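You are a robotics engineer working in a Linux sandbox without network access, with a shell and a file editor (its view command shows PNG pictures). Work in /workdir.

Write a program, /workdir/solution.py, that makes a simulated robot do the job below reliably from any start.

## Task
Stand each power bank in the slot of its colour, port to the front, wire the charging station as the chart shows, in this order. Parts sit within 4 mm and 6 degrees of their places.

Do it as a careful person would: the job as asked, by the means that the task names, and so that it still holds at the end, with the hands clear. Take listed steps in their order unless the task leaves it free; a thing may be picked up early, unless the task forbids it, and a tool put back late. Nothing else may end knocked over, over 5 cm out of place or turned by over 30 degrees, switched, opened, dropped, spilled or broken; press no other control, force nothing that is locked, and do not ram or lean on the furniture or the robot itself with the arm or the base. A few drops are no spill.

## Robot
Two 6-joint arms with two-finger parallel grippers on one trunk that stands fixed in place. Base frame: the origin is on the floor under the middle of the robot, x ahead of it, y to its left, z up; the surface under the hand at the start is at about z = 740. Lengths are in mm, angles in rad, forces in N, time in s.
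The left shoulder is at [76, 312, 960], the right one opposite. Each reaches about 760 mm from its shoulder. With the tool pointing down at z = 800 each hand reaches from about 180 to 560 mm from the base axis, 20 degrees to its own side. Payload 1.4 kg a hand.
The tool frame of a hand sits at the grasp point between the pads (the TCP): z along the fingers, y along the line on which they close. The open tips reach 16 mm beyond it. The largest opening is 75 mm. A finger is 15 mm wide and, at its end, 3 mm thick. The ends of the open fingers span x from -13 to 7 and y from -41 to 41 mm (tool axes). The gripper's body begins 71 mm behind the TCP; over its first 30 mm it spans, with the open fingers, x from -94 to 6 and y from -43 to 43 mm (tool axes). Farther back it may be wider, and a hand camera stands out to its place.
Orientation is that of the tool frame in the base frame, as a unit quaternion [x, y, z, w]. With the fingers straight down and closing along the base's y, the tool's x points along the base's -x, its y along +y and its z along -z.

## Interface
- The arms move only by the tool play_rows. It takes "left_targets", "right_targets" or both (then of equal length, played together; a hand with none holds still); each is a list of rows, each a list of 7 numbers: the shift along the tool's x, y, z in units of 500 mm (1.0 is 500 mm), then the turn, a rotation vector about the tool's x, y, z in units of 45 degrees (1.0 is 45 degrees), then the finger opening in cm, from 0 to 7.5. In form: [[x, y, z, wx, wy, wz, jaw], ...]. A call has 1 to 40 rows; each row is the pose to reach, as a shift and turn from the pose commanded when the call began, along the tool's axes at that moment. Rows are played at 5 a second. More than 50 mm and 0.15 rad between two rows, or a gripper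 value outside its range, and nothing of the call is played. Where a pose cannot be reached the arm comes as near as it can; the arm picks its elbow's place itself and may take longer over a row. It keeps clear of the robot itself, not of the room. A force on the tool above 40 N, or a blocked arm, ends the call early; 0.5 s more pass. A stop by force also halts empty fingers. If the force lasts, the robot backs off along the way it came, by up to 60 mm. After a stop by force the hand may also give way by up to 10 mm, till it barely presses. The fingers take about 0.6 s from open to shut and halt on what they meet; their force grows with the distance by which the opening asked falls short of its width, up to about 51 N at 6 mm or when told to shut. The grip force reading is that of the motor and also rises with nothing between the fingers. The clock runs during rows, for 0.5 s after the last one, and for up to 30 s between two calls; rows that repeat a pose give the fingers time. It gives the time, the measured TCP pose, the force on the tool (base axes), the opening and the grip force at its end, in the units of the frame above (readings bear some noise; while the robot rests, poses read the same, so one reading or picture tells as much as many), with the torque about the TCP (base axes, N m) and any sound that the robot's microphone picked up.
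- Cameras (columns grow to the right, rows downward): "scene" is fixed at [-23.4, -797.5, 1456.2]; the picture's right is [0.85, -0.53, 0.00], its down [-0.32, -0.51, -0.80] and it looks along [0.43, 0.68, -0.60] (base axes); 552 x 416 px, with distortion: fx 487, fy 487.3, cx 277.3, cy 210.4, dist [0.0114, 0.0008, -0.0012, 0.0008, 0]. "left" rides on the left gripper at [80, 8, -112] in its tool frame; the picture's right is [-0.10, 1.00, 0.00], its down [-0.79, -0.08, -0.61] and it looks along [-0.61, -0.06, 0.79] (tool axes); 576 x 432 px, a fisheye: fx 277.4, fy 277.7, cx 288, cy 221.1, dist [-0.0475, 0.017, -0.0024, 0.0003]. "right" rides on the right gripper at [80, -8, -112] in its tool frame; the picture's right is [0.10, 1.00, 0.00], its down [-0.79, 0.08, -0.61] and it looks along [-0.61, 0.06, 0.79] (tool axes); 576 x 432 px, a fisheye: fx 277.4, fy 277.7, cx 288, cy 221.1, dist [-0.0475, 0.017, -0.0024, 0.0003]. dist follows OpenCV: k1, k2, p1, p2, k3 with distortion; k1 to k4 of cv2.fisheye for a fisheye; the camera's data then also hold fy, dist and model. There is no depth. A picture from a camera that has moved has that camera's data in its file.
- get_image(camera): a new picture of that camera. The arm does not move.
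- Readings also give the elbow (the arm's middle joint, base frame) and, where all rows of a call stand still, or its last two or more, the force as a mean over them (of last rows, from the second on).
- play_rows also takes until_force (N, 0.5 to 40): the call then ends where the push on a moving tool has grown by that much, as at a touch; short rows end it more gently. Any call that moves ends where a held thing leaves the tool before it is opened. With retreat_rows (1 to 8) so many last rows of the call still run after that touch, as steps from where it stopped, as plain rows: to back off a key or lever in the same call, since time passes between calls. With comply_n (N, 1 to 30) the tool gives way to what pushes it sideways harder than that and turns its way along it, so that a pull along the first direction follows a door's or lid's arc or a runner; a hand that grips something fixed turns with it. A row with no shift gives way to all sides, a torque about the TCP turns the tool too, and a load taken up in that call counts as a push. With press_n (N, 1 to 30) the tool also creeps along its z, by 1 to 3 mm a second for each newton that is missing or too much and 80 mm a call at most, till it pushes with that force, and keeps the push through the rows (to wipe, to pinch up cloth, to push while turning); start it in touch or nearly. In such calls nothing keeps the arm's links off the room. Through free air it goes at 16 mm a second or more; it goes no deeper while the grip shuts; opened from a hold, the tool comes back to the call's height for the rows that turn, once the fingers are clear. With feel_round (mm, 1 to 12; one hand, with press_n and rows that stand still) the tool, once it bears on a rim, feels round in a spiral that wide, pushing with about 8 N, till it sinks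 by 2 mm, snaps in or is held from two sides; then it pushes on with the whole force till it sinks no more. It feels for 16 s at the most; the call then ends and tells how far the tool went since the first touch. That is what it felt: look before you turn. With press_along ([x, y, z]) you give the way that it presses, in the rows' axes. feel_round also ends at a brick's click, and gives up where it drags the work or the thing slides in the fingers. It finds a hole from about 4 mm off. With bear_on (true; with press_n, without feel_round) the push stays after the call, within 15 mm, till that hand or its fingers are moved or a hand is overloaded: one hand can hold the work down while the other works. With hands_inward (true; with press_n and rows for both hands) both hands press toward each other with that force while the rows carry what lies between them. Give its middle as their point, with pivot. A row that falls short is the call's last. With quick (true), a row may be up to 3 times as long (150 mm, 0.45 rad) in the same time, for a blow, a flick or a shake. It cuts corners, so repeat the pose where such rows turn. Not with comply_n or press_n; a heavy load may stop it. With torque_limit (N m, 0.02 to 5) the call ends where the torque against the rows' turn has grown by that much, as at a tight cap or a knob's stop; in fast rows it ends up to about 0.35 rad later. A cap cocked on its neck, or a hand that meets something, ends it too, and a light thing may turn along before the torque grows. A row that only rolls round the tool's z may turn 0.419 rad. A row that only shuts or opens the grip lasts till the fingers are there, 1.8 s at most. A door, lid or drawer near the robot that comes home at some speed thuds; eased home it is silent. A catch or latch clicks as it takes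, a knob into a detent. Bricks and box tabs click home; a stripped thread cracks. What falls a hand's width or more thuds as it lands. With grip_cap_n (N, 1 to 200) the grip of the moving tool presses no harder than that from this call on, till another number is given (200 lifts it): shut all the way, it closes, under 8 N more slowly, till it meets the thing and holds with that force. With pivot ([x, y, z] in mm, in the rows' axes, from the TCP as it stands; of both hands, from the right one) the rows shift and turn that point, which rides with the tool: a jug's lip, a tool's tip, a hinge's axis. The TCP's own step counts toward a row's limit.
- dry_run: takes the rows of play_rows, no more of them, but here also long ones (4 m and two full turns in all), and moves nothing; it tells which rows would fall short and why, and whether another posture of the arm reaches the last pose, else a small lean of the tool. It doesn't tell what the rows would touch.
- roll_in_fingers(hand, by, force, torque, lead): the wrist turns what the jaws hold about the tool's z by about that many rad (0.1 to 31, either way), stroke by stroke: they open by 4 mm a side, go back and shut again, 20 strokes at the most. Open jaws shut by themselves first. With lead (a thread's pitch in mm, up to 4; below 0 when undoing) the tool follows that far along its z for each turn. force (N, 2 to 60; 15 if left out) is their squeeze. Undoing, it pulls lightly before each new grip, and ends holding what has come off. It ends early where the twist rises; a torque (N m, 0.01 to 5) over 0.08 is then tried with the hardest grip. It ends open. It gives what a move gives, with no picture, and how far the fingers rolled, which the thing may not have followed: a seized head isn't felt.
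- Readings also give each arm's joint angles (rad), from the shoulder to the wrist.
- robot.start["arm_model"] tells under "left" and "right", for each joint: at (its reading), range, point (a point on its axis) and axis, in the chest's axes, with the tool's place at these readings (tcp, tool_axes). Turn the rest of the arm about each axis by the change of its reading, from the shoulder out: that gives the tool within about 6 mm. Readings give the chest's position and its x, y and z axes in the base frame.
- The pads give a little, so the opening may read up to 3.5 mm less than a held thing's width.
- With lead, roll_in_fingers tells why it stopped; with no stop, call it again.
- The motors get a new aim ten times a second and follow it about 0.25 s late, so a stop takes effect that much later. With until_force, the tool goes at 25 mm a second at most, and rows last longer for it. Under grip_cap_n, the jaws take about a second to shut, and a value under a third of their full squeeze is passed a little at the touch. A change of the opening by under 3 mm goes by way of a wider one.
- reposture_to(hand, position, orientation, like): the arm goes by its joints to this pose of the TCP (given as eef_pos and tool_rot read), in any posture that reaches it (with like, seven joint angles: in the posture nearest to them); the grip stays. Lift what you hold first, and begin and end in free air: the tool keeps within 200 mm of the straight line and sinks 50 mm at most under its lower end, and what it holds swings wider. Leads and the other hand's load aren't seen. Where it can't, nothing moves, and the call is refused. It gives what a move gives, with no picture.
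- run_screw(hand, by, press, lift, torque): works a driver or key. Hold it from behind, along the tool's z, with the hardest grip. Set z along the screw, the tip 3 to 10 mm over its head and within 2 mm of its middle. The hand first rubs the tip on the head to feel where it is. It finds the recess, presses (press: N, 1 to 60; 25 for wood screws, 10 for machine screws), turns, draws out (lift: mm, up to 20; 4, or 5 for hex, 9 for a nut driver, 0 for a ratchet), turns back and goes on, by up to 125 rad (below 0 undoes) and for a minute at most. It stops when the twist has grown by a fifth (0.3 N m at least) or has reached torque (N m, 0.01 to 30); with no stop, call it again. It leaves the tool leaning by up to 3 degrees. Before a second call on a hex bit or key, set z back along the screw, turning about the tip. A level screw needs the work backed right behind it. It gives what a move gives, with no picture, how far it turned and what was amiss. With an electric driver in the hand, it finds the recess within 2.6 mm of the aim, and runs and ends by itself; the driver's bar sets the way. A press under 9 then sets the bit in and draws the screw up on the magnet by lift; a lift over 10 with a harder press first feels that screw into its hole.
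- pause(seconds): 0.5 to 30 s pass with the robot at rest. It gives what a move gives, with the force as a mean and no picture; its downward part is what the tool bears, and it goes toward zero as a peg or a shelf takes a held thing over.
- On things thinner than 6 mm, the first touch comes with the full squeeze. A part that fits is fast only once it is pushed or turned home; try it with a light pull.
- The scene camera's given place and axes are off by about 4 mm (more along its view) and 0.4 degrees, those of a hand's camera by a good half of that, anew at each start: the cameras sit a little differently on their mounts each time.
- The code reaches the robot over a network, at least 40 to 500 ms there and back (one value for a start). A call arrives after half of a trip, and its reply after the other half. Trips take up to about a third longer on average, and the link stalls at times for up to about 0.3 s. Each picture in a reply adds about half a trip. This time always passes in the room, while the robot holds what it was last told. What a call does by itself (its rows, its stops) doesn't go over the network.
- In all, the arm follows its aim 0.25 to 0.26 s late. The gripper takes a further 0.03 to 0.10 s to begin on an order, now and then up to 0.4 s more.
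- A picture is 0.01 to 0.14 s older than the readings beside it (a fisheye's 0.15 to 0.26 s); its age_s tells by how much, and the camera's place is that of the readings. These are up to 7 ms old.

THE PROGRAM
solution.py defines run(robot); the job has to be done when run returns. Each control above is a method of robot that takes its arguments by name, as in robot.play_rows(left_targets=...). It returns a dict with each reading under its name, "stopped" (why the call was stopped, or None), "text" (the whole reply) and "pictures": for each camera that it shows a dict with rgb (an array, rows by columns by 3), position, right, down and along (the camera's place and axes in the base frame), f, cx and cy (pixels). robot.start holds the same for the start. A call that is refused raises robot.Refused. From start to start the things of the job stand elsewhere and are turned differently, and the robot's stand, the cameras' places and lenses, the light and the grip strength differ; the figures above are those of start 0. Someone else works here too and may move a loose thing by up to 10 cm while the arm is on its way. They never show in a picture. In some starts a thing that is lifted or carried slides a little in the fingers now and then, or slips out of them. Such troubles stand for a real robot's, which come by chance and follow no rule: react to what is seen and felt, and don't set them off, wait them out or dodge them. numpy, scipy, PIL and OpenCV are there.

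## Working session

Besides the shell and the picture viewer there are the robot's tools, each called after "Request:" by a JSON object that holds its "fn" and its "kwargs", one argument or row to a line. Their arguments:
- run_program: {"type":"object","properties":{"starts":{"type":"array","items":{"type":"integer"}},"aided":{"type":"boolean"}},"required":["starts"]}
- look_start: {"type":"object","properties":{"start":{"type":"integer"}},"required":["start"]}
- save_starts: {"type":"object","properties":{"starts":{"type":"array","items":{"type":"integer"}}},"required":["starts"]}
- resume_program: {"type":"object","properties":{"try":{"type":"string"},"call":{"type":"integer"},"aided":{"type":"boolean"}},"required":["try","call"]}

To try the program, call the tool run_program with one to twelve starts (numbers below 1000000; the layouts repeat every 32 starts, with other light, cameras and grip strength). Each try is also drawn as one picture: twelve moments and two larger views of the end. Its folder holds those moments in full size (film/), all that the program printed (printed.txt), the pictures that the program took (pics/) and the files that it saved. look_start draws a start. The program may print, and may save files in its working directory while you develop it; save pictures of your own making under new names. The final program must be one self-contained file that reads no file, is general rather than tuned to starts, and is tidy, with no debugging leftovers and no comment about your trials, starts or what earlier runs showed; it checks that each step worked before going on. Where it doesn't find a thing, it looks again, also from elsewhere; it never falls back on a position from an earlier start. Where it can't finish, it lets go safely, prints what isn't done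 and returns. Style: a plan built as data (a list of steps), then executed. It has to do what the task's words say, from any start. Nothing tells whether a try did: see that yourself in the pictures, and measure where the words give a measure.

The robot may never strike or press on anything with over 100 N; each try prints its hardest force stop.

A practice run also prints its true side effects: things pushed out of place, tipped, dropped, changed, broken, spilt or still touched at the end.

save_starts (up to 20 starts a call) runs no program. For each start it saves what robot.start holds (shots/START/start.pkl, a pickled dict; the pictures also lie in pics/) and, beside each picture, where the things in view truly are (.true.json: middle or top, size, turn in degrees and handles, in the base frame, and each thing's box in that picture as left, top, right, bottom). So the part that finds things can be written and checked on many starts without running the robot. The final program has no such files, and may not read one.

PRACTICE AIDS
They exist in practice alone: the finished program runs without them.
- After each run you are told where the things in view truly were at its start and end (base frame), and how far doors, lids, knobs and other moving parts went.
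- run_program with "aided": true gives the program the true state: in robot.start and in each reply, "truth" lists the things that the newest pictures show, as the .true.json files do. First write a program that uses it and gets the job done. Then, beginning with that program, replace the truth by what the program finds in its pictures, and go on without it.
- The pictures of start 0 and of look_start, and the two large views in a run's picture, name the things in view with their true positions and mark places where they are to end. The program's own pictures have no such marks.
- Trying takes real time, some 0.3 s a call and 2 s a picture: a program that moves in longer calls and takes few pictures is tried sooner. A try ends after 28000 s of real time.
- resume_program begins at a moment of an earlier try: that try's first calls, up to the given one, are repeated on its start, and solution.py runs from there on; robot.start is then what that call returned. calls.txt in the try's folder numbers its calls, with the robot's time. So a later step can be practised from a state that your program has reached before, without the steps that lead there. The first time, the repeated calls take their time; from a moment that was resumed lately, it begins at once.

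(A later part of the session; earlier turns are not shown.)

```bash
cd /workdir && cat src/60_sight.py src/70_ways.py
```

```text
# ---------------------------------------------------------------- finding things in a picture

PLAIN_PORT = 0.22
TABLE_COLOUR = np.array([200.0, 190, 150])
LEAST_INK = {"red": 0.15, "green": 0.08, "blue": 0.1, "yellow": 0.17}


def corners(box):
    """Points on the edges of a box."""
    return grid(*np.linspace(box[0], box[1], 3).T)


class View:
    """A picture, where its camera stood, and the colours in it, judged against the table's."""

    def __init__(self, picture, camera):
        self.picture, self.camera = picture, camera
        self.station = None                 # the station's pose, if it shows
        spots = self.pixels(grid(np.arange(260, 700, 15), np.arange(-560, 600, 15), [TABLE]))
        spots = spots[picture.shows(spots)]
        samples = picture.nearest(picture.rgb, spots) if len(spots) > 20 else TABLE_COLOUR[None]
        warmth = (samples[:, 0] - samples[:, 2]) / (samples.sum(1) + 30)
        usual = (warmth > np.percentile(warmth, 30)) | (len(samples) == 1)
        table = np.median(samples[usual], 0)
        inks = ink_maps(cv2.GaussianBlur(picture.rgb, (0, 0), 0.7) * (TABLE_COLOUR / np.maximum(table, 10)))
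        light = ink_maps(TABLE_COLOUR)[4] - inks[..., 4]
        self.masks = {ink: inks[..., INKS.index(ink)] > least for ink, least in LEAST_INK.items()}
        self.tints = {ink: inks[..., INKS.index(ink)] > 0.2 * least for ink, least in LEAST_INK.items()}
        coloured = np.any(list(self.masks.values()), 0)
        self.masks["dark"] = (light < -0.2) & ~coloured
        self.masks["pale"] = (inks[..., 5] > -0.03) & (light > -0.1) & ~coloured
        self.masks["bare"] = (np.abs(inks[..., 5] + 0.088) < 0.045) & (light > -0.2) & ~coloured

    def pixels(self, points):
        return self.picture.project(apply(inv(self.camera), points))

    def on_level(self, pixels, height):
        """Where the rays through these pixels meet the level so high above the table."""
        rays = self.picture.rays(pixels) @ self.camera[:3, :3].T
        lengths = (TABLE + height - self.camera[2, 3]) / np.minimum(rays[:, 2], -1e-3)
        return self.camera[:3, 3] + rays * lengths[:, None]

    def outline_of(self, T, boxes, margin):
        """A mask of these boxes, grown by `margin` mm, in the frame T."""
        mask = np.zeros(self.picture.clear.shape, np.uint8)
        for box in boxes:
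            points = apply(inv(self.camera) @ T, corners(box + [[-margin], [margin]]))
            points = points[points[:, 2] > 1]
            if len(points) > 2:
                hull = cv2.convexHull(np.round(self.picture.project(points)).astype(np.int32))
                cv2.fillConvexPoly(mask, hull, 1)
        return mask > 0

    def off_table(self, station):
        """A mask of all that lies beyond the table's top."""
        rows, columns = np.mgrid[:self.picture.size[1]:4, :self.picture.size[0]:4]
        places = apply(inv(station), self.on_level(np.c_[columns.ravel(), rows.ravel()] + 1.5, 0))[:, :2]
        outside = ((places < TABLE_TOP[0] + (-5, 8)) | (places > TABLE_TOP[1] - 8)).any(1)
        return cv2.resize(outside.reshape(rows.shape).astype(np.uint8), self.picture.clear.shape[::-1],
                          interpolation=cv2.INTER_NEAREST) > 0

    def rate(self, layer, probes, weights, places, unknown):
        """For each place (x, y, heading) on the table, the weighted sum of a layer at the probes."""
        cos, sin = np.cos(places[:, 2:]), np.sin(places[:, 2:])
        x, y, z = probes.T
        pixels = self.pixels(np.stack([places[:, :1] + cos * x - sin * y, places[:, 1:2] + sin * x + cos * y,
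                                       0 * cos + z + TABLE], -1))
        return np.where(self.picture.shows(pixels), self.picture.nearest(layer, pixels), unknown) @ weights

    def fit(self, shape, T, covariance, reaches=(6, 4, 2, 2)):
        """Fits a shape that lies near the pose T; the fit's pose is in the base frame."""
        fit = fit_shape(self.picture, shape, inv(self.camera) @ T, covariance, reaches)
        fit.pose = self.camera @ fit.pose
        return fit


def soft(mask, blur):
    return cv2.GaussianBlur(mask.astype(np.float32), (0, 0), blur)


def place_pose(place, height=0.0):
    return pose((place[0], place[1], TABLE + height), rz(place[2]))


def spot_station(view):
    """The likeliest pose of the station, by the colours of its parts."""
    probes = {ink: grid([10, 50, 90], [y - 14, y + 14], [25]) for ink, y in SLOTS.items()}
    layers = {ink: soft(ndimage.binary_dilation(view.masks[ink], iterations=3), 2) for ink in SLOTS}
    probes.update(pale=grid([10, 75], [-200, -130, -90, -30, 30, 90], [65]),
                  dark=grid([10, 50, 95], [-282, -242], [65]),
                  bare=grid([-25], [-260, -165, -60, 0, 60, 150, 250], [0]))
    layers.update({ink: soft(view.masks[ink], 2) for ink in ("pale", "dark", "bare")})
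    best = np.array([500.0, 20, 0])
    for steps in (grid(np.arange(-130, 131, 10), np.arange(-260, 261, 10), np.arange(-16, 17, 4) * DEG),
                  grid(np.arange(-10, 11, 2), np.arange(-10, 11, 2), np.arange(-4, 4.1, 1) * DEG)):
        places = best + steps
        scores = sum(view.rate(layers[ink], points, np.ones(len(points)), places, 0.4)
                     for ink, points in probes.items())
        best = places[scores.argmax()]
    return place_pose(best)


def spot_chart(views, station):
    """The likeliest pose of the chart's foot, by the leads that are drawn on it."""
    turn = np.linspace(0, np.pi, 11)
    probes = {ink: apply(CHART_LEAN, np.c_[0 * turn, (a + b + (a - b) * np.cos(turn)) / 2,
                                           163 - (160 - low) * np.abs(np.sin(turn)) ** 0.75])
              for ink, (a, b, low) in CHART_LINES.items()}
    layers = []
    for view in views:
        view = copy.copy(view)
        view.picture = view.picture.without(view.outline_of(station, np.r_[STATION.boxes, GAPS], 2))
        for ink, points in probes.items():
            mask = view.masks[ink] & (view.picture.clear > 0)
            thin = mask & ~ndimage.binary_opening(mask, np.ones((7, 7)))
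            layers.append((view, points, ndimage.distance_transform_edt(~thin)))
    best = np.r_[apply(station, (220, 0, 0))[:2], heading(station)]
    for step, count, width in ((16, 8, 8), (5, 4, 4), (1.5, 3, 2)):
        span = np.arange(-count, count + 1) * step
        places = best + grid(span, span, span * 0.2 * DEG)
        scores = sum(view.rate(np.exp(-distance / width), points, np.ones(len(points)), places, 0.3)
                     for view, points, distance in layers)
        best = places[scores.argmax()]
    return place_pose(best)


def thick_spots(view, mask, height, least, most, spacing):
    """Places above the table where the mask is between `least` and `most` mm in radius."""
    depth = cv2.distanceTransform((mask & (view.picture.clear > 0)).astype(np.uint8), cv2.DIST_L2, 5)
    depth = cv2.GaussianBlur(depth, (0, 0), 1.0)
    rows, columns = np.nonzero((depth == cv2.dilate(depth, np.ones((5, 5), np.uint8))) & (depth > 1.3))
    if not len(rows):
        return []
    points = view.on_level(np.c_[columns, rows], height)
    radii = depth[rows, columns] * np.linalg.norm(points - view.camera[:3, 3], axis=1) / view.picture.focal[0]
    spots = []
    for i in np.argsort(-radii):
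        if least < radii[i] < most and all(np.linalg.norm(points[i] - p) > spacing for p in spots):
            spots.append(points[i])
    return spots


def spot_bank(view, bank, hidden):
    """The best fit of this bank anywhere on the table in the view, or None."""
    mask = view.masks[bank.ink] & ~hidden
    tint = view.tints[bank.ink] & ndimage.binary_dilation(mask, iterations=25) & ~hidden
    layer = 0.4 * soft(mask, 1.0) + 0.6 * soft(tint, 1.0) + 0.5 * hidden
    coarse = grid(np.arange(-36, 37, 9), np.arange(-36, 37, 9), np.arange(0, 180, 7.5) * DEG)
    fine = grid(np.arange(-8, 9, 2), np.arange(-8, 9, 2), np.arange(-8, 9, 2) * DEG)
    fits = []
    for roll in (0, np.pi / 2):
        size = np.abs(rx(roll) @ BANK)
        inside = grid(np.linspace(-0.46, 0.46, 7), [-0.4, 0.4], [0.07, 0.5, 0.95]) * size
        for spot in thick_spots(view, mask, size[2] / 2, 7, 45, 30)[:3]:
            places = np.r_[spot[:2], 0] + coarse
            places = places[view.rate(layer, inside, np.ones(len(inside)), places, 0.5).argmax()] + fine
            scores = view.rate(layer, inside, np.ones(len(inside)), places, 0.5)
            T = place_pose(places[scores > scores.max() - 0.3].mean(0), size[2] / 2) @ pose(axes=rx(roll))
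            doubt = spread(np.abs(rx(roll) @ [10, 10, 2]), np.abs(rx(roll) @ [1, 1, 10]))
            fits.append(view.fit(bank.shape, T, doubt, (10, 7, 4, 2, 2)))
    fits = [fit for fit in fits if fit.share > 0.55 and fit.found > 25]
    return max(fits, key=lambda fit: fit.found * fit.share, default=None)


def spot_slotted(view, bank, guesses):
    """The best fit of a bank that is in a slot, near one of these poses, or None."""
    shape, top = slotted_bank_shape(bank.ink), grid(np.linspace(-44, 44, 9), [-6, 0, 6], [BANK[2] / 2])
    fits = []
    for T in guesses:
        fit = view.fit(shape, T, spread((3, 2, 3), (1, 3, 1)))
        pixels = view.pixels(apply(fit.pose, top))
        tinted = view.picture.nearest(view.tints[bank.ink], pixels[view.picture.shows(pixels)])
        if fit.share > 0.55 and fit.found > 15 and len(tinted) > 9 and tinted.mean() > 0.9:
            fits.append(fit)
    return max(fits, key=lambda fit: fit.share, default=None)


def spot_port(view, ink, T):
    """Looks for the port on the end of a bank that faces along the -x of T.

    Returns how plainly it shows (0 to 1) and its place across and up that end; None if that isn't in view.
    """
    eye = apply(inv(T), view.camera[:3, 3]) - BANK_PORT
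    ys, zs = np.arange(-8.5, 8.6, 0.5), np.arange(-13, 17.1, 0.5)
    pixels = view.pixels(apply(T, BANK_PORT + grid([0], ys, zs))).reshape(len(ys), len(zs), 2)
    if np.linalg.norm(eye) > min(330, -eye[0] / 0.4) or not view.picture.shows(pixels).all():
        return None
    strength = ink_maps(view.picture.colours(pixels))[..., INKS.index(ink)]
    usual = np.median(strength, axis=1, keepdims=True)
    if np.median(usual) < LEAST_INK[ink]:
        return None
    lack = np.clip((usual - strength) / np.median(usual), -0.2, 1).astype(np.float32)
    patch = cv2.blur(lack, (7, 19), borderType=cv2.BORDER_CONSTANT)
    plain = patch - np.maximum(np.roll(patch, 10, 1), np.roll(patch, -10, 1)).clip(0)
    i, j = np.unravel_index(plain.argmax(), plain.shape)
    weights = np.clip(lack - 0.2, 0, 0.5) * (np.abs(zs - zs[j]) < 4.5) + 1e-9
    return plain[i, j], weights.sum(1) @ ys / weights.sum(), weights.sum(0) @ zs / weights.sum()


PLUG_PROBES = np.r_[np.c_[grid([-10, -5, 0, 5, 10], [-3, 0, 3], [5]), np.ones(15)],
                    np.c_[grid([-16, -20, -25, -30], [0], [4]), np.full(4, 2.0)],
                    np.c_[grid([19, 22, 25], [0], [4]), np.full(3, -2.0)],
                    np.c_[grid([-8, 8], [-14, 14], [4]), np.full(4, -1.0)],
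                    np.c_[grid([-22], [-9, 9], [4]), np.full(2, -1.5)]]


def fit_plug(view, kinds, ink, T):
    """The best (kind, fit) of a plug that lies near this pose, flat or on its edge."""
    fits = [(kind, view.fit(plug_shape(kind, ink), T @ pose(axes=rx(roll)),
                            spread((4, 3, 3), (3, 6, 6)), (5, 3, 2, 2)))
            for kind in kinds for roll in (0, np.pi / 2)[:1 if kind == "round" else 2]]
    return max(fits, key=lambda pair: pair[1].share - 0.1 * abs(pair[1].pose[2, 1]))


def spot_plugs(view, kinds, ink, hidden):
    """All plugs of these kinds and this ink that lie in the view, as (kind, fit), the best first."""
    mask = view.masks[ink] & ~hidden
    layer = soft(mask, 0.8)
    around = grid(np.arange(-8, 9, 2), np.arange(-8, 9, 2), np.arange(0, 360, 8) * DEG)
    found = []
    for spot in thick_spots(view, mask, 5, 3.6, 13, 14)[:10]:
        places = around + np.r_[spot[:2], 0]
        scores = view.rate(layer, PLUG_PROBES[:, :3], PLUG_PROBES[:, 3], places, 0.3)
        opposite = np.cos(places[:, 2] - places[scores.argmax(), 2]) < -0.5
        fits = [fit_plug(view, kinds, ink, place_pose(places[i], 5))
                for i in (scores.argmax(), (scores * opposite).argmax()) if scores[i] > max(12, scores.max() - 7)]
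        found += [(kind, fit) for kind, fit in fits if fit.share > 0.55 and fit.found > 15]
    found.sort(key=lambda pair: -pair[1].share)
    return [(kind, fit) for i, (kind, fit) in enumerate(found)
            if all(apart(fit.pose, other.pose) > 12 for _, other in found[:i])]


# ---------------------------------------------------------------- keeping clear, and ways to grip

ROBOT_BODY = np.array([[(-200, -430, 500), (163, 430, 915)], [(-60, 230, 900), (125, 370, 1080)],
                       [(-60, -370, 900), (125, -230, 1080)]], float)
HALF_TURN = pose(axes=rz(np.pi))


class Room:
    """Boxes that the hand keeps clear of: a list of (pose, boxes in that frame)."""

    def __init__(self, groups):
        self.groups = []
        for T, boxes in groups:
            self.add(T, boxes)

    def add(self, T, boxes):
        self.groups.append((inv(T), boxes.mean(1), (boxes[:, 1] - boxes[:, 0]) / 2))

    def clearance(self, T, balls):
        points, least = apply(T, balls[:, :3]), np.inf
        for into, middles, halves in self.groups:
            beyond = np.abs(apply(into, points)[:, None] - middles) - halves
            distance = np.linalg.norm(np.maximum(beyond, 0), axis=2) + np.minimum(beyond.max(2), 0)
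            least = min(least, (distance.min(1) - balls[:, 3]).min())
        return least


def over_table(T, balls):
    return (apply(T, balls[:, :3])[:, 2] - balls[:, 3]).min() - TABLE


def thing_balls(thing, T=np.eye(4)):
    """Points on a thing, in the frame that its pose T is given in."""
    points = np.concatenate([grid(*[np.linspace(a, b, 2 + int((b - a) / 15)) for a, b in box.T])
                             for box in thing.shape.boxes[:2]])
    return np.c_[apply(T, points), np.zeros(len(points))]


def bearing(arm, point):
    return np.arctan2(*(point - SHOULDERS[arm.hand])[1::-1])


def leant(arm, T, most=60):
    """Joint angles for the tool at T, leant outward about its fingertips as far as that needs; or None."""
    tip = apply(T, FINGERTIP)
    out = rz(bearing(arm, tip))
    for lean in range(0, most + 1, 10):
        axes = out @ ry(-lean * DEG) @ out.T @ T[:3, :3]
        q = arm.joints_for(pose(tip - axes @ FINGERTIP, axes))
        if q is not None:
            return q
    return None


def raised(arm, q, height):
    """A posture with the fingers so much higher, leant outward and drawn in as far as that needs."""
    T, out = lifted(arm.tool_at(q), height), rz(q[0])
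    for lean, inward in sorted(grid(np.arange(0, 61, 10), np.arange(-40, 201, 20)),
                               key=lambda pair: pair[0] + abs(pair[1])):
        found = arm.joints_for(pose(T[:3, 3] - inward * out[:, 0], out @ ry(-lean * DEG) @ out.T @ T[:3, :3]))
        if found is not None:
            return found
    return q


def swing(postures, step=40):
    """Joint angles from one posture to the next, gentle at the end."""
    path = []
    for a, b in zip(postures, postures[1:]):
        count = int(max(np.linalg.norm((b - a) * LEVERS), 330 * np.abs(b - a).max()) / step) + 1
        path.extend(np.linspace(a, b, count + 1)[1:])
    before = path[-2] if len(path) > 1 else postures[0]
    return path[:-1] + [before + (path[-1] - before) * part for part in (0.6, 0.9, 1.0)]


def viewpoint(target, yaw, lean, distance):
    """A pose of the tool from which its camera has a free view of the target."""
    axes = tool_axes(yaw, lean)
    return pose(target - axes @ (EYE + distance * np.array([-0.3, 0, 0.954])), axes)


def upright(thing, T=None):
    """A frame on the thing with x along it and z as near to up as may be, and its size in that frame."""
    turns = [(thing.pose if T is None else T) @ pose(axes=rx(k * np.pi / 2)) for k in range(4)]
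    k = int(np.argmax([one[2, 2] for one in turns]))
    return turns[k], thing.size[[0, 2, 1]] if k % 2 else thing.size


def levelled(thing, T, eye=None):
    """A pose made level if it nearly is; and moved along the line of sight from `eye` to rest on the table."""
    frame, size = upright(thing, T)
    above, place = frame[2, 3] - TABLE - size[2] / 2, frame[:3, 3]
    if frame[2, 2] < np.cos((9 if above < 4 else 5) * DEG):
        return T
    if eye is not None and above < 4:
        place = place - (place - eye) * above / (place - eye)[2]
    return pose(place, rz(heading(frame))) @ inv(frame) @ T


def squared(hold):
    """How a thing lies in the hand once the pads have shut on it, if it lay at `hold` before."""
    k = 1 + np.abs(hold[1, 1:3]).argmax()
    turn = Rotation.align_vectors([[0, np.sign(hold[1, k]), 0]], [hold[:3, k]])[0].as_matrix()
    return pose(hold[:3, 3] * [1, 0, 1], turn @ hold[:3, :3])


@dataclass
class Grip:
    """A way to take a thing: the tool's pose in the thing's upright frame, and the opening beforehand."""
    tool: np.ndarray
    opening: float
    spare: float                # room between each open finger and the thing
    cost: float


def fingers_on(point, axes, opening):
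    """The tool's pose with the fingertips' middle over a point and their lowest corner level with it."""
    corners = grid([FINGER[0, 1], FINGER_BACK], [-opening / 2 - 3, opening / 2 + 3], [0]) @ axes.T
    return pose(point - corners[:, 2].min() * UP - axes @ FINGERTIP, axes)


@functools.cache
def plug_grips(*size):
    grips = []
    for back, skew, lean, roll, spare in grid([0, 1], [0, -15, 15, -30, 30], [33, 28, 40, 20, 0, -20, -35, 45],
                                              [0, -7, 7], [7, 4]):
        axes = rx(roll * DEG) @ tool_axes((180 * back + skew) * DEG, lean * DEG)
        opening = (2 * spare + size[1] + 12 * abs(np.sin(skew * DEG))) / np.cos(skew * DEG)
        cost = abs(skew) / 10 + abs(roll) / 4 + abs(lean - 33) / 20 + (7 - spare) / 2
        grips.append(Grip(fingers_on(np.array([-1.0, 0, -size[2] / 2]), axes, opening), opening, spare, cost))
    return sorted(grips, key=lambda grip: grip.cost)


@functools.cache
def bank_grips(*size):
    grips = []
    for back, lean, along, gap, skew, roll in grid([0, 1], [15, 0, 30, -15, 42], [0, -15, 15, -30, 30],
                                                   [24, 16, 10], [0, -15, 15, -30, 30], [0, -10, 10, -20, 20]):
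        axes = rx(roll * DEG) @ tool_axes((180 * back + skew) * DEG, lean * DEG)
        tip = np.array([along, 0.0, size[2] / 2 - min(20, size[2] - 4)])
        opening = size[1] + gap + 0.5 * abs(skew) + 0.3 * abs(roll)
        cost = abs(lean - 15) / 20 + (along / 15) ** 2 + (24 - gap) / 8 + abs(skew) / 3 + abs(roll) / 2
        if opening <= WIDE_OPEN:
            grips.append(Grip(pose(tip - axes @ FINGERTIP, axes), opening, gap / 2, cost))
    return sorted(grips, key=lambda grip: grip.cost)
```

```bash
cd /workdir && cat src/80_job.py src/85_hands.py
```

```text
# ---------------------------------------------------------------- looking and moving about

PARKED = {"left": np.array([25, -12, 95, 72, 0, 0]) * DEG, "right": np.array([-25, -12, 95, 72, 0, 0]) * DEG}
FIRST_VIEWS = [(30, 40, -15, 25, 350), (20, 150, -60, 25, 330), (20, 260, 0, 10, 320)]   # x, y, yaw, lean, range
SEARCH_SPOTS = np.r_[grid([-120], [-480, -300, -120, 60, 240, 420]), grid([50, 230], [-480, 420]),
                     [(230, 250), (150, -330), (150, 0)]]
LEVELS = [70, 100, 140, 190, 260, 330]      # heights at which the fingertips may travel
CELL = 4.0


class Workplace:
    """The two arms, the station, and what is known of the loose things."""

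    def __init__(self, robot):
        self.link, self.bearings = Link(robot), Bearings()
        self.arms = {hand: Arm(self.link, hand, self.bearings) for hand in SHOULDERS}
        self.banks = {ink: Thing("bank", ink) for ink in SLOTS}
        self.leads = {ink: [Thing("large", ink), Thing("small", ink)] for ink in LEAST_INK}
        self.leads["dark"] = [Thing("round", "dark"), Thing("round", "dark")]
        self.cells = np.stack(np.meshgrid(*[np.arange(*span, CELL) for span in TABLE_TOP.T], [0], indexing="ij"),
                              -1)[:, :, 0]
        self.bare = np.zeros(self.cells.shape[:2], bool)        # where the table was last seen empty
        self.last_places = {}                                   # about where things are whose pose is lost
        self.station_known = self.surveyed = False
        self.chart = pose((200, 0, 0))                          # in the station's frame
        self.active = None

    @property
    def station(self):
        return self.bearings.station

    def things(self):
        return list(self.banks.values()) + [plug for lead in self.leads.values() for plug in lead]

    def partner(self, plug):
        return next(other for other in self.leads[plug.ink] if other is not plug)

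    def slot(self, bank):
        return self.station @ pose(IN_SLOT + (0, SLOTS[bank.ink], 0))

    def place_of(self, thing):
        return self.last_places.get(thing) if thing.pose is None else thing.pose[:3, 3]

    def lose(self, thing, place):
        """Notes that a thing now lies somewhere near this place."""
        thing.pose, self.last_places[thing] = None, np.r_[place[:2], TABLE]

    def port_y(self, port):
        if port in HUB_PORTS:
            return HUB_PORTS[port][1]
        return OTHER_PORTS[port] if port in OTHER_PORTS else SLOTS[port.split()[0]]

    def mouth(self, port):
        """A frame in the mouth of a port, with x pointing into it."""
        if port.endswith("bank"):
            return self.banks[port.split()[0]].pose @ pose(BANK_PORT)
        return self.station @ pose((0, self.port_y(port), PORT_HEIGHT))

    def home(self, thing):
        return self.slot(thing) if thing.is_bank else self.mouth(thing.port) @ pose((-thing.size[0] / 2, 0, 0))

    def local(self, point):
        return apply(inv(self.station), point)

    def standing(self, *ignored):
        """The things that stand in the way: banks, and plugs that are in their ports."""
        held = [arm.held for arm in self.arms.values()]
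        return [thing for thing in self.things() if thing.pose is not None and (thing.is_bank or thing.placed)
                and thing not in ignored and thing not in held]

    def obstacles(self, *ignored):
        """What stands on the table, as (pose, boxes in that frame)."""
        chart = self.station @ self.chart
        return [(self.station, STATION.boxes), (chart @ CHART_LEAN, CHART_BOARD), (chart, CHART_FOOT)] \
            + [(thing.pose, thing.shape.boxes[:3]) for thing in self.standing(*ignored)]

    def room(self, *ignored):
        known = self.obstacles(*ignored) + [(self.station, WALL)] if self.station_known else []
        return Room([(np.eye(4), ROBOT_BODY)] + known)

    def is_bare(self, points):
        cells = np.round((self.local(points)[:, :2] - TABLE_TOP[0]) / CELL).astype(int)
        return ((cells >= 0) & (cells < self.bare.shape)).all() and self.bare[cells[:, 0], cells[:, 1]].all()

    # ---- moving

    def balls(self, arm, opening=None):
        opening = max(arm.jaw, arm.opening) if opening is None else opening
        if arm.held is None:
            return hand_balls(opening)
        return np.r_[hand_balls(arm.opening), thing_balls(arm.held, arm.hold)]

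    def use(self, arm):
        """Gets the other arm out of the way."""
        if self.active not in (None, arm):
            self.move(self.active, PARKED[self.active.hand], rest=0)
        self.active = arm

    def move(self, arm, q, jaw=None, rest=3, height=0):
        """Takes the arm through free air to these joint angles, by the lowest clear way above `height`."""
        room, balls, start = self.room(), self.balls(arm, max(arm.jaw, jaw or 0)), arm.joints

        def gap(posture):
            T = arm.tool_at(posture)
            return min(room.clearance(T, balls), over_table(T, balls))

        def tip(posture):
            return apply(arm.tool_at(posture), FINGERTIP)

        ends = [(tip(end), gap(end) - 3) for end in (start, q)]

        def shortfall(posture):
            wanted = min(25, *[least + 0.12 * np.linalg.norm(tip(posture) - place) for place, least in ends])
            return wanted - gap(posture)

        def climb(posture, level):
            rise = TABLE + level - tip(posture)[2]
            return [posture] + [raised(arm, posture, part) for part in np.arange(rise, 5, -90)[::-1]]

        tethered = arm.held is not None and not arm.held.is_bank and self.partner(arm.held).placed
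        ways = []
        for level in [height] + [level for level in LEVELS[:3 if tethered else None] if level > height]:
            path = swing(climb(start, level) + climb(q, level)[::-1])
            worst = max(shortfall(posture) for posture in path)
            if worst < 20:
                ways.append((max(worst, 0) + level / 30, path))
            if worst <= 0:
                break
        if not ways:
            raise Trouble(f"no clear way for the {arm.hand} arm")
        arm.follow(min(ways, key=lambda way: way[0])[1], rest, jaw)

    def park(self):
        for arm in self.arms.values():
            try:
                self.move(arm, PARKED[arm.hand])
            except Trouble:
                arm.take_aim(PARKED[arm.hand])

    def go(self, arm, T, **options):
        q = arm.reach(T)
        self.use(arm)
        self.move(arm, q, **options)

    # ---- looking

    def look(self, arm):
        """Takes a picture, and takes fresh bearings from the station if it shows."""
        picture = Picture(self.link.call("get_image", camera=arm.hand)["pictures"][arm.hand])
        if arm.mount is None:
            self.find_fingers(arm, picture)
        for part in hand_parts(arm.opening):
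            picture.cover(apply(inv(arm.mount), part), 1)
        view = View(picture, arm.camera)
        if not self.station_known:
            station = spot_station(view)
            self.bearings.state[[0, 1, 3]] = *station[:2, 3], heading(station)
        if self.sight_station(arm, view):
            view.station = self.station
        view.camera = arm.camera
        points = apply(self.station, self.cells)
        pixels = view.pixels(points)
        seen = picture.shows(pixels) & (np.linalg.norm(points - view.camera[:3, 3], axis=-1) < 450)
        self.bare[seen] = picture.nearest(ndimage.binary_erosion(view.masks["bare"]), pixels[seen])
        return view

    def find_fingers(self, arm, picture):
        """Finds how the camera really sits on the hand."""
        given, shape = inv(picture.camera) @ arm.read_pose, finger_shape(arm.opening)
        fit = fit_shape(picture, shape, best_swing(picture, shape, given, 12), spread(2.5, 0.3),
                        (6, 4, 3, 2, 2), given)
        if fit.share < 0.7:
            raise Trouble(f"the {arm.hand} fingers don't show well")
        arm.mount = inv(fit.pose)

    def sight_station(self, arm, view):
        """Fits the station and the banks in its slots to a view, and corrects the bearings by it."""
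        banks = [bank for bank in self.banks.values() if bank.placed]
        shape = station_shape(*[(bank.ink, round(self.local(bank.pose[:3, 3])[1], 1)) for bank in banks])
        hidden = np.zeros(view.picture.clear.shape, bool)
        for thing in self.standing(*banks):
            hidden |= view.outline_of(thing.pose, thing.shape.boxes, 2)
        if arm.held is not None:
            hidden |= view.outline_of(arm.tool @ arm.hold, arm.held.shape.boxes, 2)
        picture, before = view.picture.without(hidden), self.station
        expected, doubt = inv(arm.camera) @ before, self.bearings.doubt(arm)
        unsure = np.sqrt(np.trace(doubt[:3, :3])) > 9
        for rough in (True,) if unsure else (False, True):
            seen = best_swing(picture, shape, expected, 35 if unsure else 15, (-4, -2, 0, 2, 4)) \
                if rough else expected
            fit = fit_shape(picture, shape, seen, 9 * doubt + spread(2, 0.5),
                            (10, 8, 6, 4, 3, 2, 2) if unsure else (6, 4, 2, 2), expected)
            if fit.share > 0.55 and fit.found > (90 if unsure else 40):
                self.bearings.correct(arm, fit)
                self.station_known = True
                for thing in self.things():
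                    if thing.pose is not None:
                        thing.pose = self.station @ inv(before) @ thing.pose
                return True
        return False

    def survey(self):
        """Shows both cameras the station from several sides, and notes the things that they see."""
        views = []
        for arm in self.arms.values():
            arm.take_aim(PARKED[arm.hand])
        for hand, side in (("right", -1), ("left", 1)):
            for x, y, yaw, lean, distance in FIRST_VIEWS:
                station = self.station if self.station_known else pose((480, 0, TABLE))
                try:
                    self.go(self.arms[hand], viewpoint(apply(station, (x, side * y, 0)), side * yaw * DEG,
                                                       lean * DEG, distance), jaw=WIDE_OPEN)
                    views.append(self.look(self.arms[hand]))
                except Trouble:
                    continue
        views = [view for view in views if view.station is not None]
        if len(views) < 3 or any(arm.mount is None for arm in self.arms.values()):
            raise Trouble("the station wasn't found")
        for view in views:
            view.camera, view.station = self.station @ inv(view.station) @ view.camera, self.station
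        self.chart = inv(self.station) @ spot_chart(views, self.station)
        for view in views:
            for things in [[bank] for bank in self.banks.values()] + list(self.leads.values()):
                self.spot(view, things, farthest=480)
        self.surveyed = True

    def look_from(self, poses, point, ignored=()):
        """Takes a picture from the first of these (arm, tool pose) that has a free view of the point."""
        room, balls, blocking = self.room(), hand_balls(WIDE_OPEN), self.room(*ignored)
        for arm, T in poses:
            ray = np.c_[np.linspace(point, apply(T, EYE), 16)[1:], np.zeros(15)]
            if arm.joints_for(T, 2 * DEG) is not None and over_table(T, balls) > 30 \
                    and room.clearance(T, balls) > 20 and blocking.clearance(np.eye(4), ray) > 3:
                with contextlib.suppress(Trouble):
                    self.go(arm, T, jaw=WIDE_OPEN)
                    return self.look(arm)
        return None

    def look_at(self, point, distance=230, turn=0, ignored=(), steep=False):
        """Brings the nearer camera to where it sees this point well, and takes a picture."""
        ways = sorted(grid([0, 60, 120], [-5, 10, 25, 40][not steep:], [0, -30, 30, -60, 60]),
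                      key=lambda way: way[0] / 3 + way[1] + abs(way[2] - turn))
        return self.look_from(
            ((arm, viewpoint(point, bearing(arm, point) / 2 + yaw * DEG, lean * DEG, distance + farther))
             for arm in self.nearest_arms(point) for farther, lean, yaw in ways), point, ignored)

    def look_for_port(self, bank):
        """Looks at one end of a bank, to tell which of them has the port."""
        ways = sorted(grid([0, 1], [0, -20, 20, -40, 40], [30, 40, 20], [210, 270]),
                      key=lambda way: abs(way[1]) + abs(way[2] - 30) + way[3] / 4)
        middle = bank.pose[:3, 3]
        for skipped in range(2):
            poses = [(arm, viewpoint(apply(bank.pose, BANK_PORT * (1 - 2 * back)),
                                     heading(bank.pose) + (180 * back + yaw) * DEG, lean * DEG, distance))
                     for back, yaw, lean, distance in ways[24 * skipped:] for arm in self.nearest_arms(middle)]
            view = self.look_from(poses, middle, [bank])
            if view is None or not self.spot(view, [bank]) or bank.port_seen:
                return

    def nearest_arms(self, point):
        return sorted(self.arms.values(), key=lambda arm: np.linalg.norm(point - SHOULDERS[arm.hand])
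                      - 90 * (arm is self.active))

    def hidden(self, view, wanted):
        """The part of a picture that the station, the chart or other things fill."""
        hidden = view.outline_of(self.station, GAPS, 2)
        if not wanted[0].is_bank:
            hidden |= view.off_table(self.station)
        for T, boxes in self.obstacles(*wanted):
            hidden |= view.outline_of(T, boxes, 8 if boxes is CHART_BOARD else 2)
        return hidden

    def spot(self, view, things, farthest=np.inf):
        """Looks for a bank, or for the loose plugs of a lead, in a view. Returns those that it saw.

        With `farthest`, only a sighting that is nearer than that and than the last one counts.
        """
        hidden = self.hidden(view, things)
        if things[0].is_bank:
            bank, fit = things[0], None
            if bank.pose is not None and apart(bank.pose, self.slot(bank)) < 25:
                fit = spot_slotted(view, bank, [bank.pose, self.slot(bank) @ pose((0, 0, 4), ry(5 * DEG))])
            fit = fit or spot_bank(view, bank, hidden)
            sightings = [] if fit is None else [("bank", fit)]
        else:
            sightings = spot_plugs(view, sorted({plug.kind for plug in things}), things[0].ink, hidden)
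        seen = []
        for kind, fit in sightings:
            distance, place = apart(fit.pose, view.camera), apply(inv(self.station), fit.pose[:3, 3])
            alike = [thing for thing in things if thing.kind == kind and thing not in seen]
            if not alike or (np.abs(place[:2] - TABLE_TOP.mean(0)) > np.ptp(TABLE_TOP, axis=0) / 2 + 10).any():
                continue
            thing = min(alike, key=lambda one: 25 if one.pose is None else apart(one.pose, fit.pose))
            if distance < farthest and (farthest == np.inf or thing.pose is None or distance < thing.range):
< truncated lines 295-412 >
...xes[:1] + [[3], [-3]])
        unwound = abs(self.turn_home(thing, T)) <= np.pi
        for rank, arm in enumerate(self.nearest_arms((frame[:3, 3] + self.home(thing)[:3, 3]) / 2)):
            for grip in (bank_grips if thing.is_bank else plug_grips)(*size):
                cost, tool = grip.cost + 0.5 * rank, frame @ grip.tool
                if cost >= best[0]:
                    break
                if arm.joints_for(tool, 2 * DEG) is None:
                    continue
                if not unwound or self.tool_at_home(arm, thing, squared(inv(tool) @ T)) is None:
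                    cost += REGRIP
                if cost >= best[0] or arm.joints_for(hover(tool)) is None:
                    continue
                balls = hand_balls(grip.opening)
                gap = min(room.clearance(tool, balls), room.clearance(hover(tool), balls))
                cost += max(0, 8 - gap) / 2
                if gap > 2 and over_table(tool, balls[balls[:, 3] > 0]) > 8 and cost < best[0]:
                    best = cost, arm, grip
        return best

    # ---- taking up

    def fetch(self, things):
        """Gets one of these things, by choice the first, into a hand, so that it can go home. Returns the arm."""
        for turn in range(8):
            seen = self.find(things, (0, 30, -30)[turn % 3])
            thing = min(seen, key=lambda one: (self.choose_grip(one)[0] + 8 * (one.port != things[0].port),
                                               one.pose[0, 3]))
            if thing.is_bank and not thing.port_seen:
                self.look_for_port(thing)
            if self.choose_grip(thing)[1] is None:
                self.rake(thing, HOOKS[turn % 3:] + HOOKS[:turn % 3])
                continue
            arm = self.take(thing)
            if arm is not None:
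                if abs(self.turn_home(thing, thing.pose)) <= np.pi \
                        and self.tool_at_home(arm, thing, arm.hold, 0.5) is not None:
                    return arm
                self.set_down(arm)
        raise Trouble(f"no good grip on the {things[0]}")

    def take(self, thing):
        """Picks up a thing that has just been seen. Returns the arm, or None if the thing is gone."""
        for again in range(4):
            _, arm, grip = self.choose_grip(thing)
            if arm is None:
                return None
            before = upright(thing)[0]
            self.go(arm, hover(before @ grip.tool), jaw=grip.opening)
            if not self.see_again(self.look(arm), thing):
                return None
            frame = upright(thing)[0]
            change = offset(before, frame) / (1 + again / 2)
            if np.linalg.norm(change[:3]) < 10 and np.linalg.norm(change[3:]) < 12 * DEG \
                    and arm.joints_for(frame @ grip.tool) is not None:
                self.close_on(arm, thing, grip)
                return arm
        return None

    def see_again(self, view, thing):
        """Finds a thing anew from close by, as this hand's camera has it."""
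        into, fits = adjoint(inv(thing.pose) @ upright(thing)[0]), []
        expected = inv(view.camera) @ thing.pose
        for height in (1, 4)[view.station is None:]:
            doubt = into @ spread((4, 4, height), (1, 1, 5) if thing.is_bank else (3, 1 + height, 5)) @ into.T
            for seen in (expected, best_swing(view.picture, thing.shape, expected, 25)):
                fits.append(fit_shape(view.picture, thing.shape, seen, doubt,
                                      (10, 7, 4, 2, 2)[not thing.is_bank:], expected))
        fit = max(fits, key=lambda one: min(one.share, 0.88))
        if fit.share > 0.62 and fit.found > 15:
            thing.pose = self.facing(view, thing, levelled(thing, view.camera @ fit.pose))
            return True
        return thing in self.spot(view, [thing])

    def close_on(self, arm, thing, grip):
        """Goes down round a thing, shuts the fingers, and lifts it a little."""
        frame, size = upright(thing)
        tool = goal = frame @ grip.tool
        way = unit(tool[:3, 3] - hover(tool)[:3, 3])
        allowed = (8, grip.spare - 1, 6) if thing.is_bank else (3.5, grip.spare - 1, 3.5)
        for _ in range(3):
            arm.stroke(goal, way, 30, 0 if thing.is_bank else 2.5)
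            miss = apply(arm.tool, FINGERTIP) - apply(tool, FINGERTIP)
            if (np.abs(miss @ frame[:3, :3]) < allowed).all():
                break
            goal = shifted(goal, -0.5 * np.clip(miss, -4, 4))
        else:
            arm.slide(hover(tool), free=False)
            raise Trouble(f"the fingers don't get round the {thing}")
        arm.grip(0, 1)
        if not -2.7 < arm.opening - size[1] < (1.5 if thing.is_bank else 0.5):
            arm.grip(grip.opening, 1)
            arm.slide(hover(tool), free=False)
            raise Trouble(f"the fingers didn't shut on the {thing}")
        arm.held, arm.hold, thing.placed = thing, squared(inv(arm.tool) @ thing.pose), False
        arm.slide(lifted(arm.tool, 12) if thing.is_bank else hover(tool), 8, free=False, rest=0)

    def see_held(self, arm, view):
        """Measures how the thing lies in the fingers."""
        thing, picture = arm.held, view.picture
        if arm.opening < thing.size.min() - 4:
            raise Trouble(f"the {thing} slipped out")
        if not thing.is_bank:
            picture = copy.copy(picture)
            picture.clear = np.ones_like(picture.clear)
        shape = thing.shape if thing.is_bank else plug_ends(thing.kind, thing.ink, True)
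        across = np.abs(arm.hold[1, :3]).round()
        for slack in (1, 3, 6):
            doubt = spread(np.where(across, 0.25, slack * np.array([3, 1, 1])), np.where(across, 4 * slack, 0.3))
            fit = fit_shape(picture, shape, inv(arm.mount) @ arm.hold, doubt, (5 * slack, 3 * slack, 4, 3, 2, 2))
            if fit.share > (0.55 if thing.is_bank else 0.7) and fit.found > 10:
                arm.hold = arm.mount @ fit.pose
                return True
        return False

    def rake(self, plug, hooks):
        """Hooks the shut fingers behind the cable of a plug that can't be gripped, and draws it into the open."""
        if plug.is_bank:
            raise Trouble(f"no way to grip the {plug}")
        arm, axes, hook, step = self.way_to_rake(plug, hooks)
        self.go(arm, hover(behind_cable(plug, axes, hook, step)), jaw=0)
        self.see_again(self.look(arm), plug)
        tool = behind_cable(plug, axes, hook, step)
        self.lose(plug, plug.pose[:3, 3] + 0.6 * step)
        arm.stroke(tool, unit(tool[:3, 3] - hover(tool)[:3, 3]), 30, 2)
        arm.rub(shifted(tool, step), 2)
        arm.slide(hover(shifted(tool, step - 10 * unit(step))), free=False, rest=0)

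    def way_to_rake(self, plug, hooks):
        """The arm, the tool's axes, the place along the cable and the step for raking a plug's lead."""
        place, room, balls = plug.pose[:3, 3], self.room(), hand_balls(0)
        wanted = (OPEN_LINE - self.local(place)[0]) * self.station[:3, 0]
        length = np.clip(np.linalg.norm(wanted), 60, 70 if self.partner(plug).placed else 140)
        ways = [rz(heading(plug.pose) + (side + turn) * DEG)[:, 0] for side, turn in grid([-90, 90], [0, -20, 20, -40, 40])]
        ways.sort(key=lambda way: -way @ unit(wanted) + 0.3 * abs(way @ plug.pose[:3, 0]))
        stances = sorted(grid([20, 35, 45, 0, -20], [0, -25, 25, -50, 50], [0, -45, 45, -80, 80]),
                         key=lambda stance: abs(stance[0] - 20) + abs(stance[1]) + abs(stance[2]))
        for way, part, hook in itertools.product(ways[:5], (1, 0.6), hooks):
            step = part * length * way
            for arm, (lean, yaw, spin) in itertools.product(self.nearest_arms(place), stances):
                axes = tool_axes(bearing(arm, place) + yaw * DEG, lean * DEG) @ rz(spin * DEG)
                tool = behind_cable(plug, axes, hook, step)
                poses = [shifted(tool, gone * step) for gone in np.linspace(0, 1, 6)]
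                poses += [hover(poses[0]), hover(poses[-1])]
                if way @ axes[:, 2] < 0.1 and all(arm.joints_for(T, 3 * DEG) is not None for T in poses) \
                        and all(room.clearance(T, balls) > 6 for T in poses):
                    return arm, axes, hook, step
        raise Trouble(f"no way to get at the {plug}")

    # ---- carrying

    def carry(self, arm, tool):
        """Takes the held plug to a pose. The lead's loose end is drawn along, or else lifted and laid down."""
        plug, other, goal = arm.held, self.partner(arm.held), (tool @ arm.hold)[:3, 3]
        if not other.placed:
            side = 1 if self.port_y(other.port) - self.port_y(plug.port) > SLACK_SPAN else -1
            end = self.trailing(arm, goal)
            if end is None or plug.ink in self.tangled or side * (self.local(end)[1] - self.port_y(plug.port)) < 60:
                end = self.lay(arm, tool, side)
            self.lose(other, end)
        self.go(arm, tool)

    def is_crowded(self, point):
        """Tells if a place on the table is under the bow of a wired lead, or too near the ports."""
        x, y, _ = self.local(point)
        bows = [[self.port_y(plug.port) for plug in lead] for lead in self.leads.values()
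                if all(plug.placed for plug in lead)]
        return any(np.hypot((y - (a + b) / 2) / (abs(a - b) / 2 + 30), x / 175) < 1 for a, b in bows)

    def trailing(self, arm, goal):
        """Where the loose end comes to lie if the held plug is drawn to `goal`; None if that won't do."""
        end, room = self.place_of(self.partner(arm.held)), self.room()
        if end is None:
            return None
        for point in np.linspace((arm.tool @ arm.hold)[:3, 3], goal, 12)[1:] * [1, 1, 0] + end[2] * UP:
            span = np.linalg.norm(end - point)
            end = point + (end - point) * min(1, LEAD_SPAN / span)
            cable = np.linspace(point, end, 12)[:1 if span < LEAD_SPAN else 11]
            if room.clearance(np.eye(4), np.c_[cable, np.full(len(cable), 5)]) < 0:
                return None
        return None if self.is_crowded(end) else end

    def lay(self, arm, tool, side):
        """Lifts a lead till it hangs, and lays it out from one side to this pose. Returns where its end lands."""
        plug, room, balls = arm.held, self.room(), self.balls(arm)
        goal = self.local((tool @ arm.hold)[:3, 3])
        landing = apply(self.station, (-130, goal[1] + side * LAYING[-1][0], 0))
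        along = -side * self.station[:3, 1]
        turn = wrap(np.arctan2(along[1], along[0]) - heading(tool @ arm.hold))
        postures = []
        for distance, height in [(0, HANGING)] + LAYING:
            for part in (1, 0.85, 0.7, 0.55, 0.4, 0):
                axes = rz(part * turn) @ tool[:3, :3]
                q = leant(arm, pose(landing + distance * along + height * UP - axes @ arm.hold[:3, 3], axes))
                if q is not None and room.clearance(arm.tool_at(q), balls) > 12 \
                        and over_table(arm.tool_at(q), balls) > 15:
                    postures.append(q)
                    break
        if len(postures) < 3:
            raise Trouble(f"no room to lay out the lead of the {plug}")
        self.move(arm, postures[0], height=HANGING + 30, rest=5)
        arm.follow(swing(postures, 25), rest=0)
        self.tangled.discard(plug.ink)
        return landing

    # ---- setting down

    def resting_place(self, arm):
        """The tool's pose for setting the held thing down where it can be gripped better."""
        thing, room, balls, now = arm.held, self.room(), self.balls(arm), arm.tool @ arm.hold
        anchor = None if thing.is_bank or not self.partner(thing).placed else self.partner(thing).pose
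        half = thing.size / 2 + (10, 14, 0)
        footprint = grid(np.arange(-half[0], half[0] + 1, 4), np.arange(-half[1], half[1] + 1, 4), [0])
        flat = abs(arm.hold[1, 1]) > 0.7
        hold = arm.hold if thing.is_bank or arm.hold[2, 2] < 0 or not flat else arm.hold @ pose(axes=rx(np.pi))
        places, needed = RESTING_PLACES, self.turn_home(thing, thing.pose)
        left = needed - wrap(places[:, 2] + heading(self.station) - heading(thing.pose))
        costs = np.linalg.norm(places[:, :2] - self.local(self.home(thing)[:3, 3])[:2] + (110, 0), axis=1) / 4 \
            + np.linalg.norm(places[:, :2] - self.local(now[:3, 3])[:2], axis=1) / 8 \
            + np.abs(wrap(left) if anchor is None else left) / DEG / 2
        best = np.inf, None
        for i in np.argsort(costs):
            if costs[i] > best[0]:
                break
            T = self.station @ pose((*places[i, :2], thing.size[2] / 2), rz(places[i, 2]))
            if anchor is not None and apart(T @ pose((-30, 0, 0)), anchor @ pose((-30, 0, 0))) > 0.9 * LEAD_SPAN:
                continue
            tool = T @ inv(hold)
            if not flat:
                tools = [lifted(T, 12) @ pose(axes=rx(roll * DEG)) @ inv(hold) for roll in (-40, 40, -140, 140)]
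                tool = min(tools, key=lambda one: one[2, 2])
            if arm.joints_for(tool, 2 * DEG) is None:
                continue
            cost = costs[i] + (0 if self.is_bare(apply(T, footprint)) else 1000 if thing.is_bank else 150)
            turned = tool_yaw(tool) - tool_yaw(arm.tool)
            if cost > best[0] or (anchor is not None and abs(self.turn_home(thing, T) + turned - needed) > np.pi):
                continue
            tool = lifted(tool, max(0.0, -over_table(tool, balls)))
            if arm.joints_for(hover(tool)) is None or room.clearance(tool, balls) < 12:
                continue
            if not thing.is_bank and anchor is None and self.trailing(arm, T[:3, 3]) is None:
                cost += 200
            cost += 0 if cost > best[0] or self.choose_grip(thing, T, 0.6)[1] is not None else 60
            best = min(best, (cost, tool), key=lambda pair: pair[0])
        if best[0] > 1000:
            raise Trouble(f"no room to set the {thing} down")
        return best[1]

    def set_down(self, arm):
        thing, tool, hold = arm.held, self.resting_place(arm), arm.hold
        if thing.is_bank:
            self.go(arm, lifted(tool, 12))
            self.see_held(arm, self.look(arm))
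            if arm.joints_for(tool @ hold @ inv(arm.hold)) is not None:
                tool = tool @ hold @ inv(arm.hold)
        else:
            if not self.partner(thing).placed:
                end = self.trailing(arm, (tool @ hold)[:3, 3])
                self.lose(self.partner(thing), tool[:3, 3] if end is None else end)
            self.go(arm, lifted(tool, 25))
        arm.slide(lifted(tool, -2), 4, free=False)
        self.release(arm, hover(tool))

    def release(self, arm, away):
        """Lets go where the hand is, and withdraws."""
        thing = arm.held
        thing.pose = arm.tool @ arm.hold
        arm.play([arm.joints], 1)
        arm.held = None
        arm.grip(arm.opening + 13, 1)
        arm.slide(away, 7, free=False, rest=0)
```

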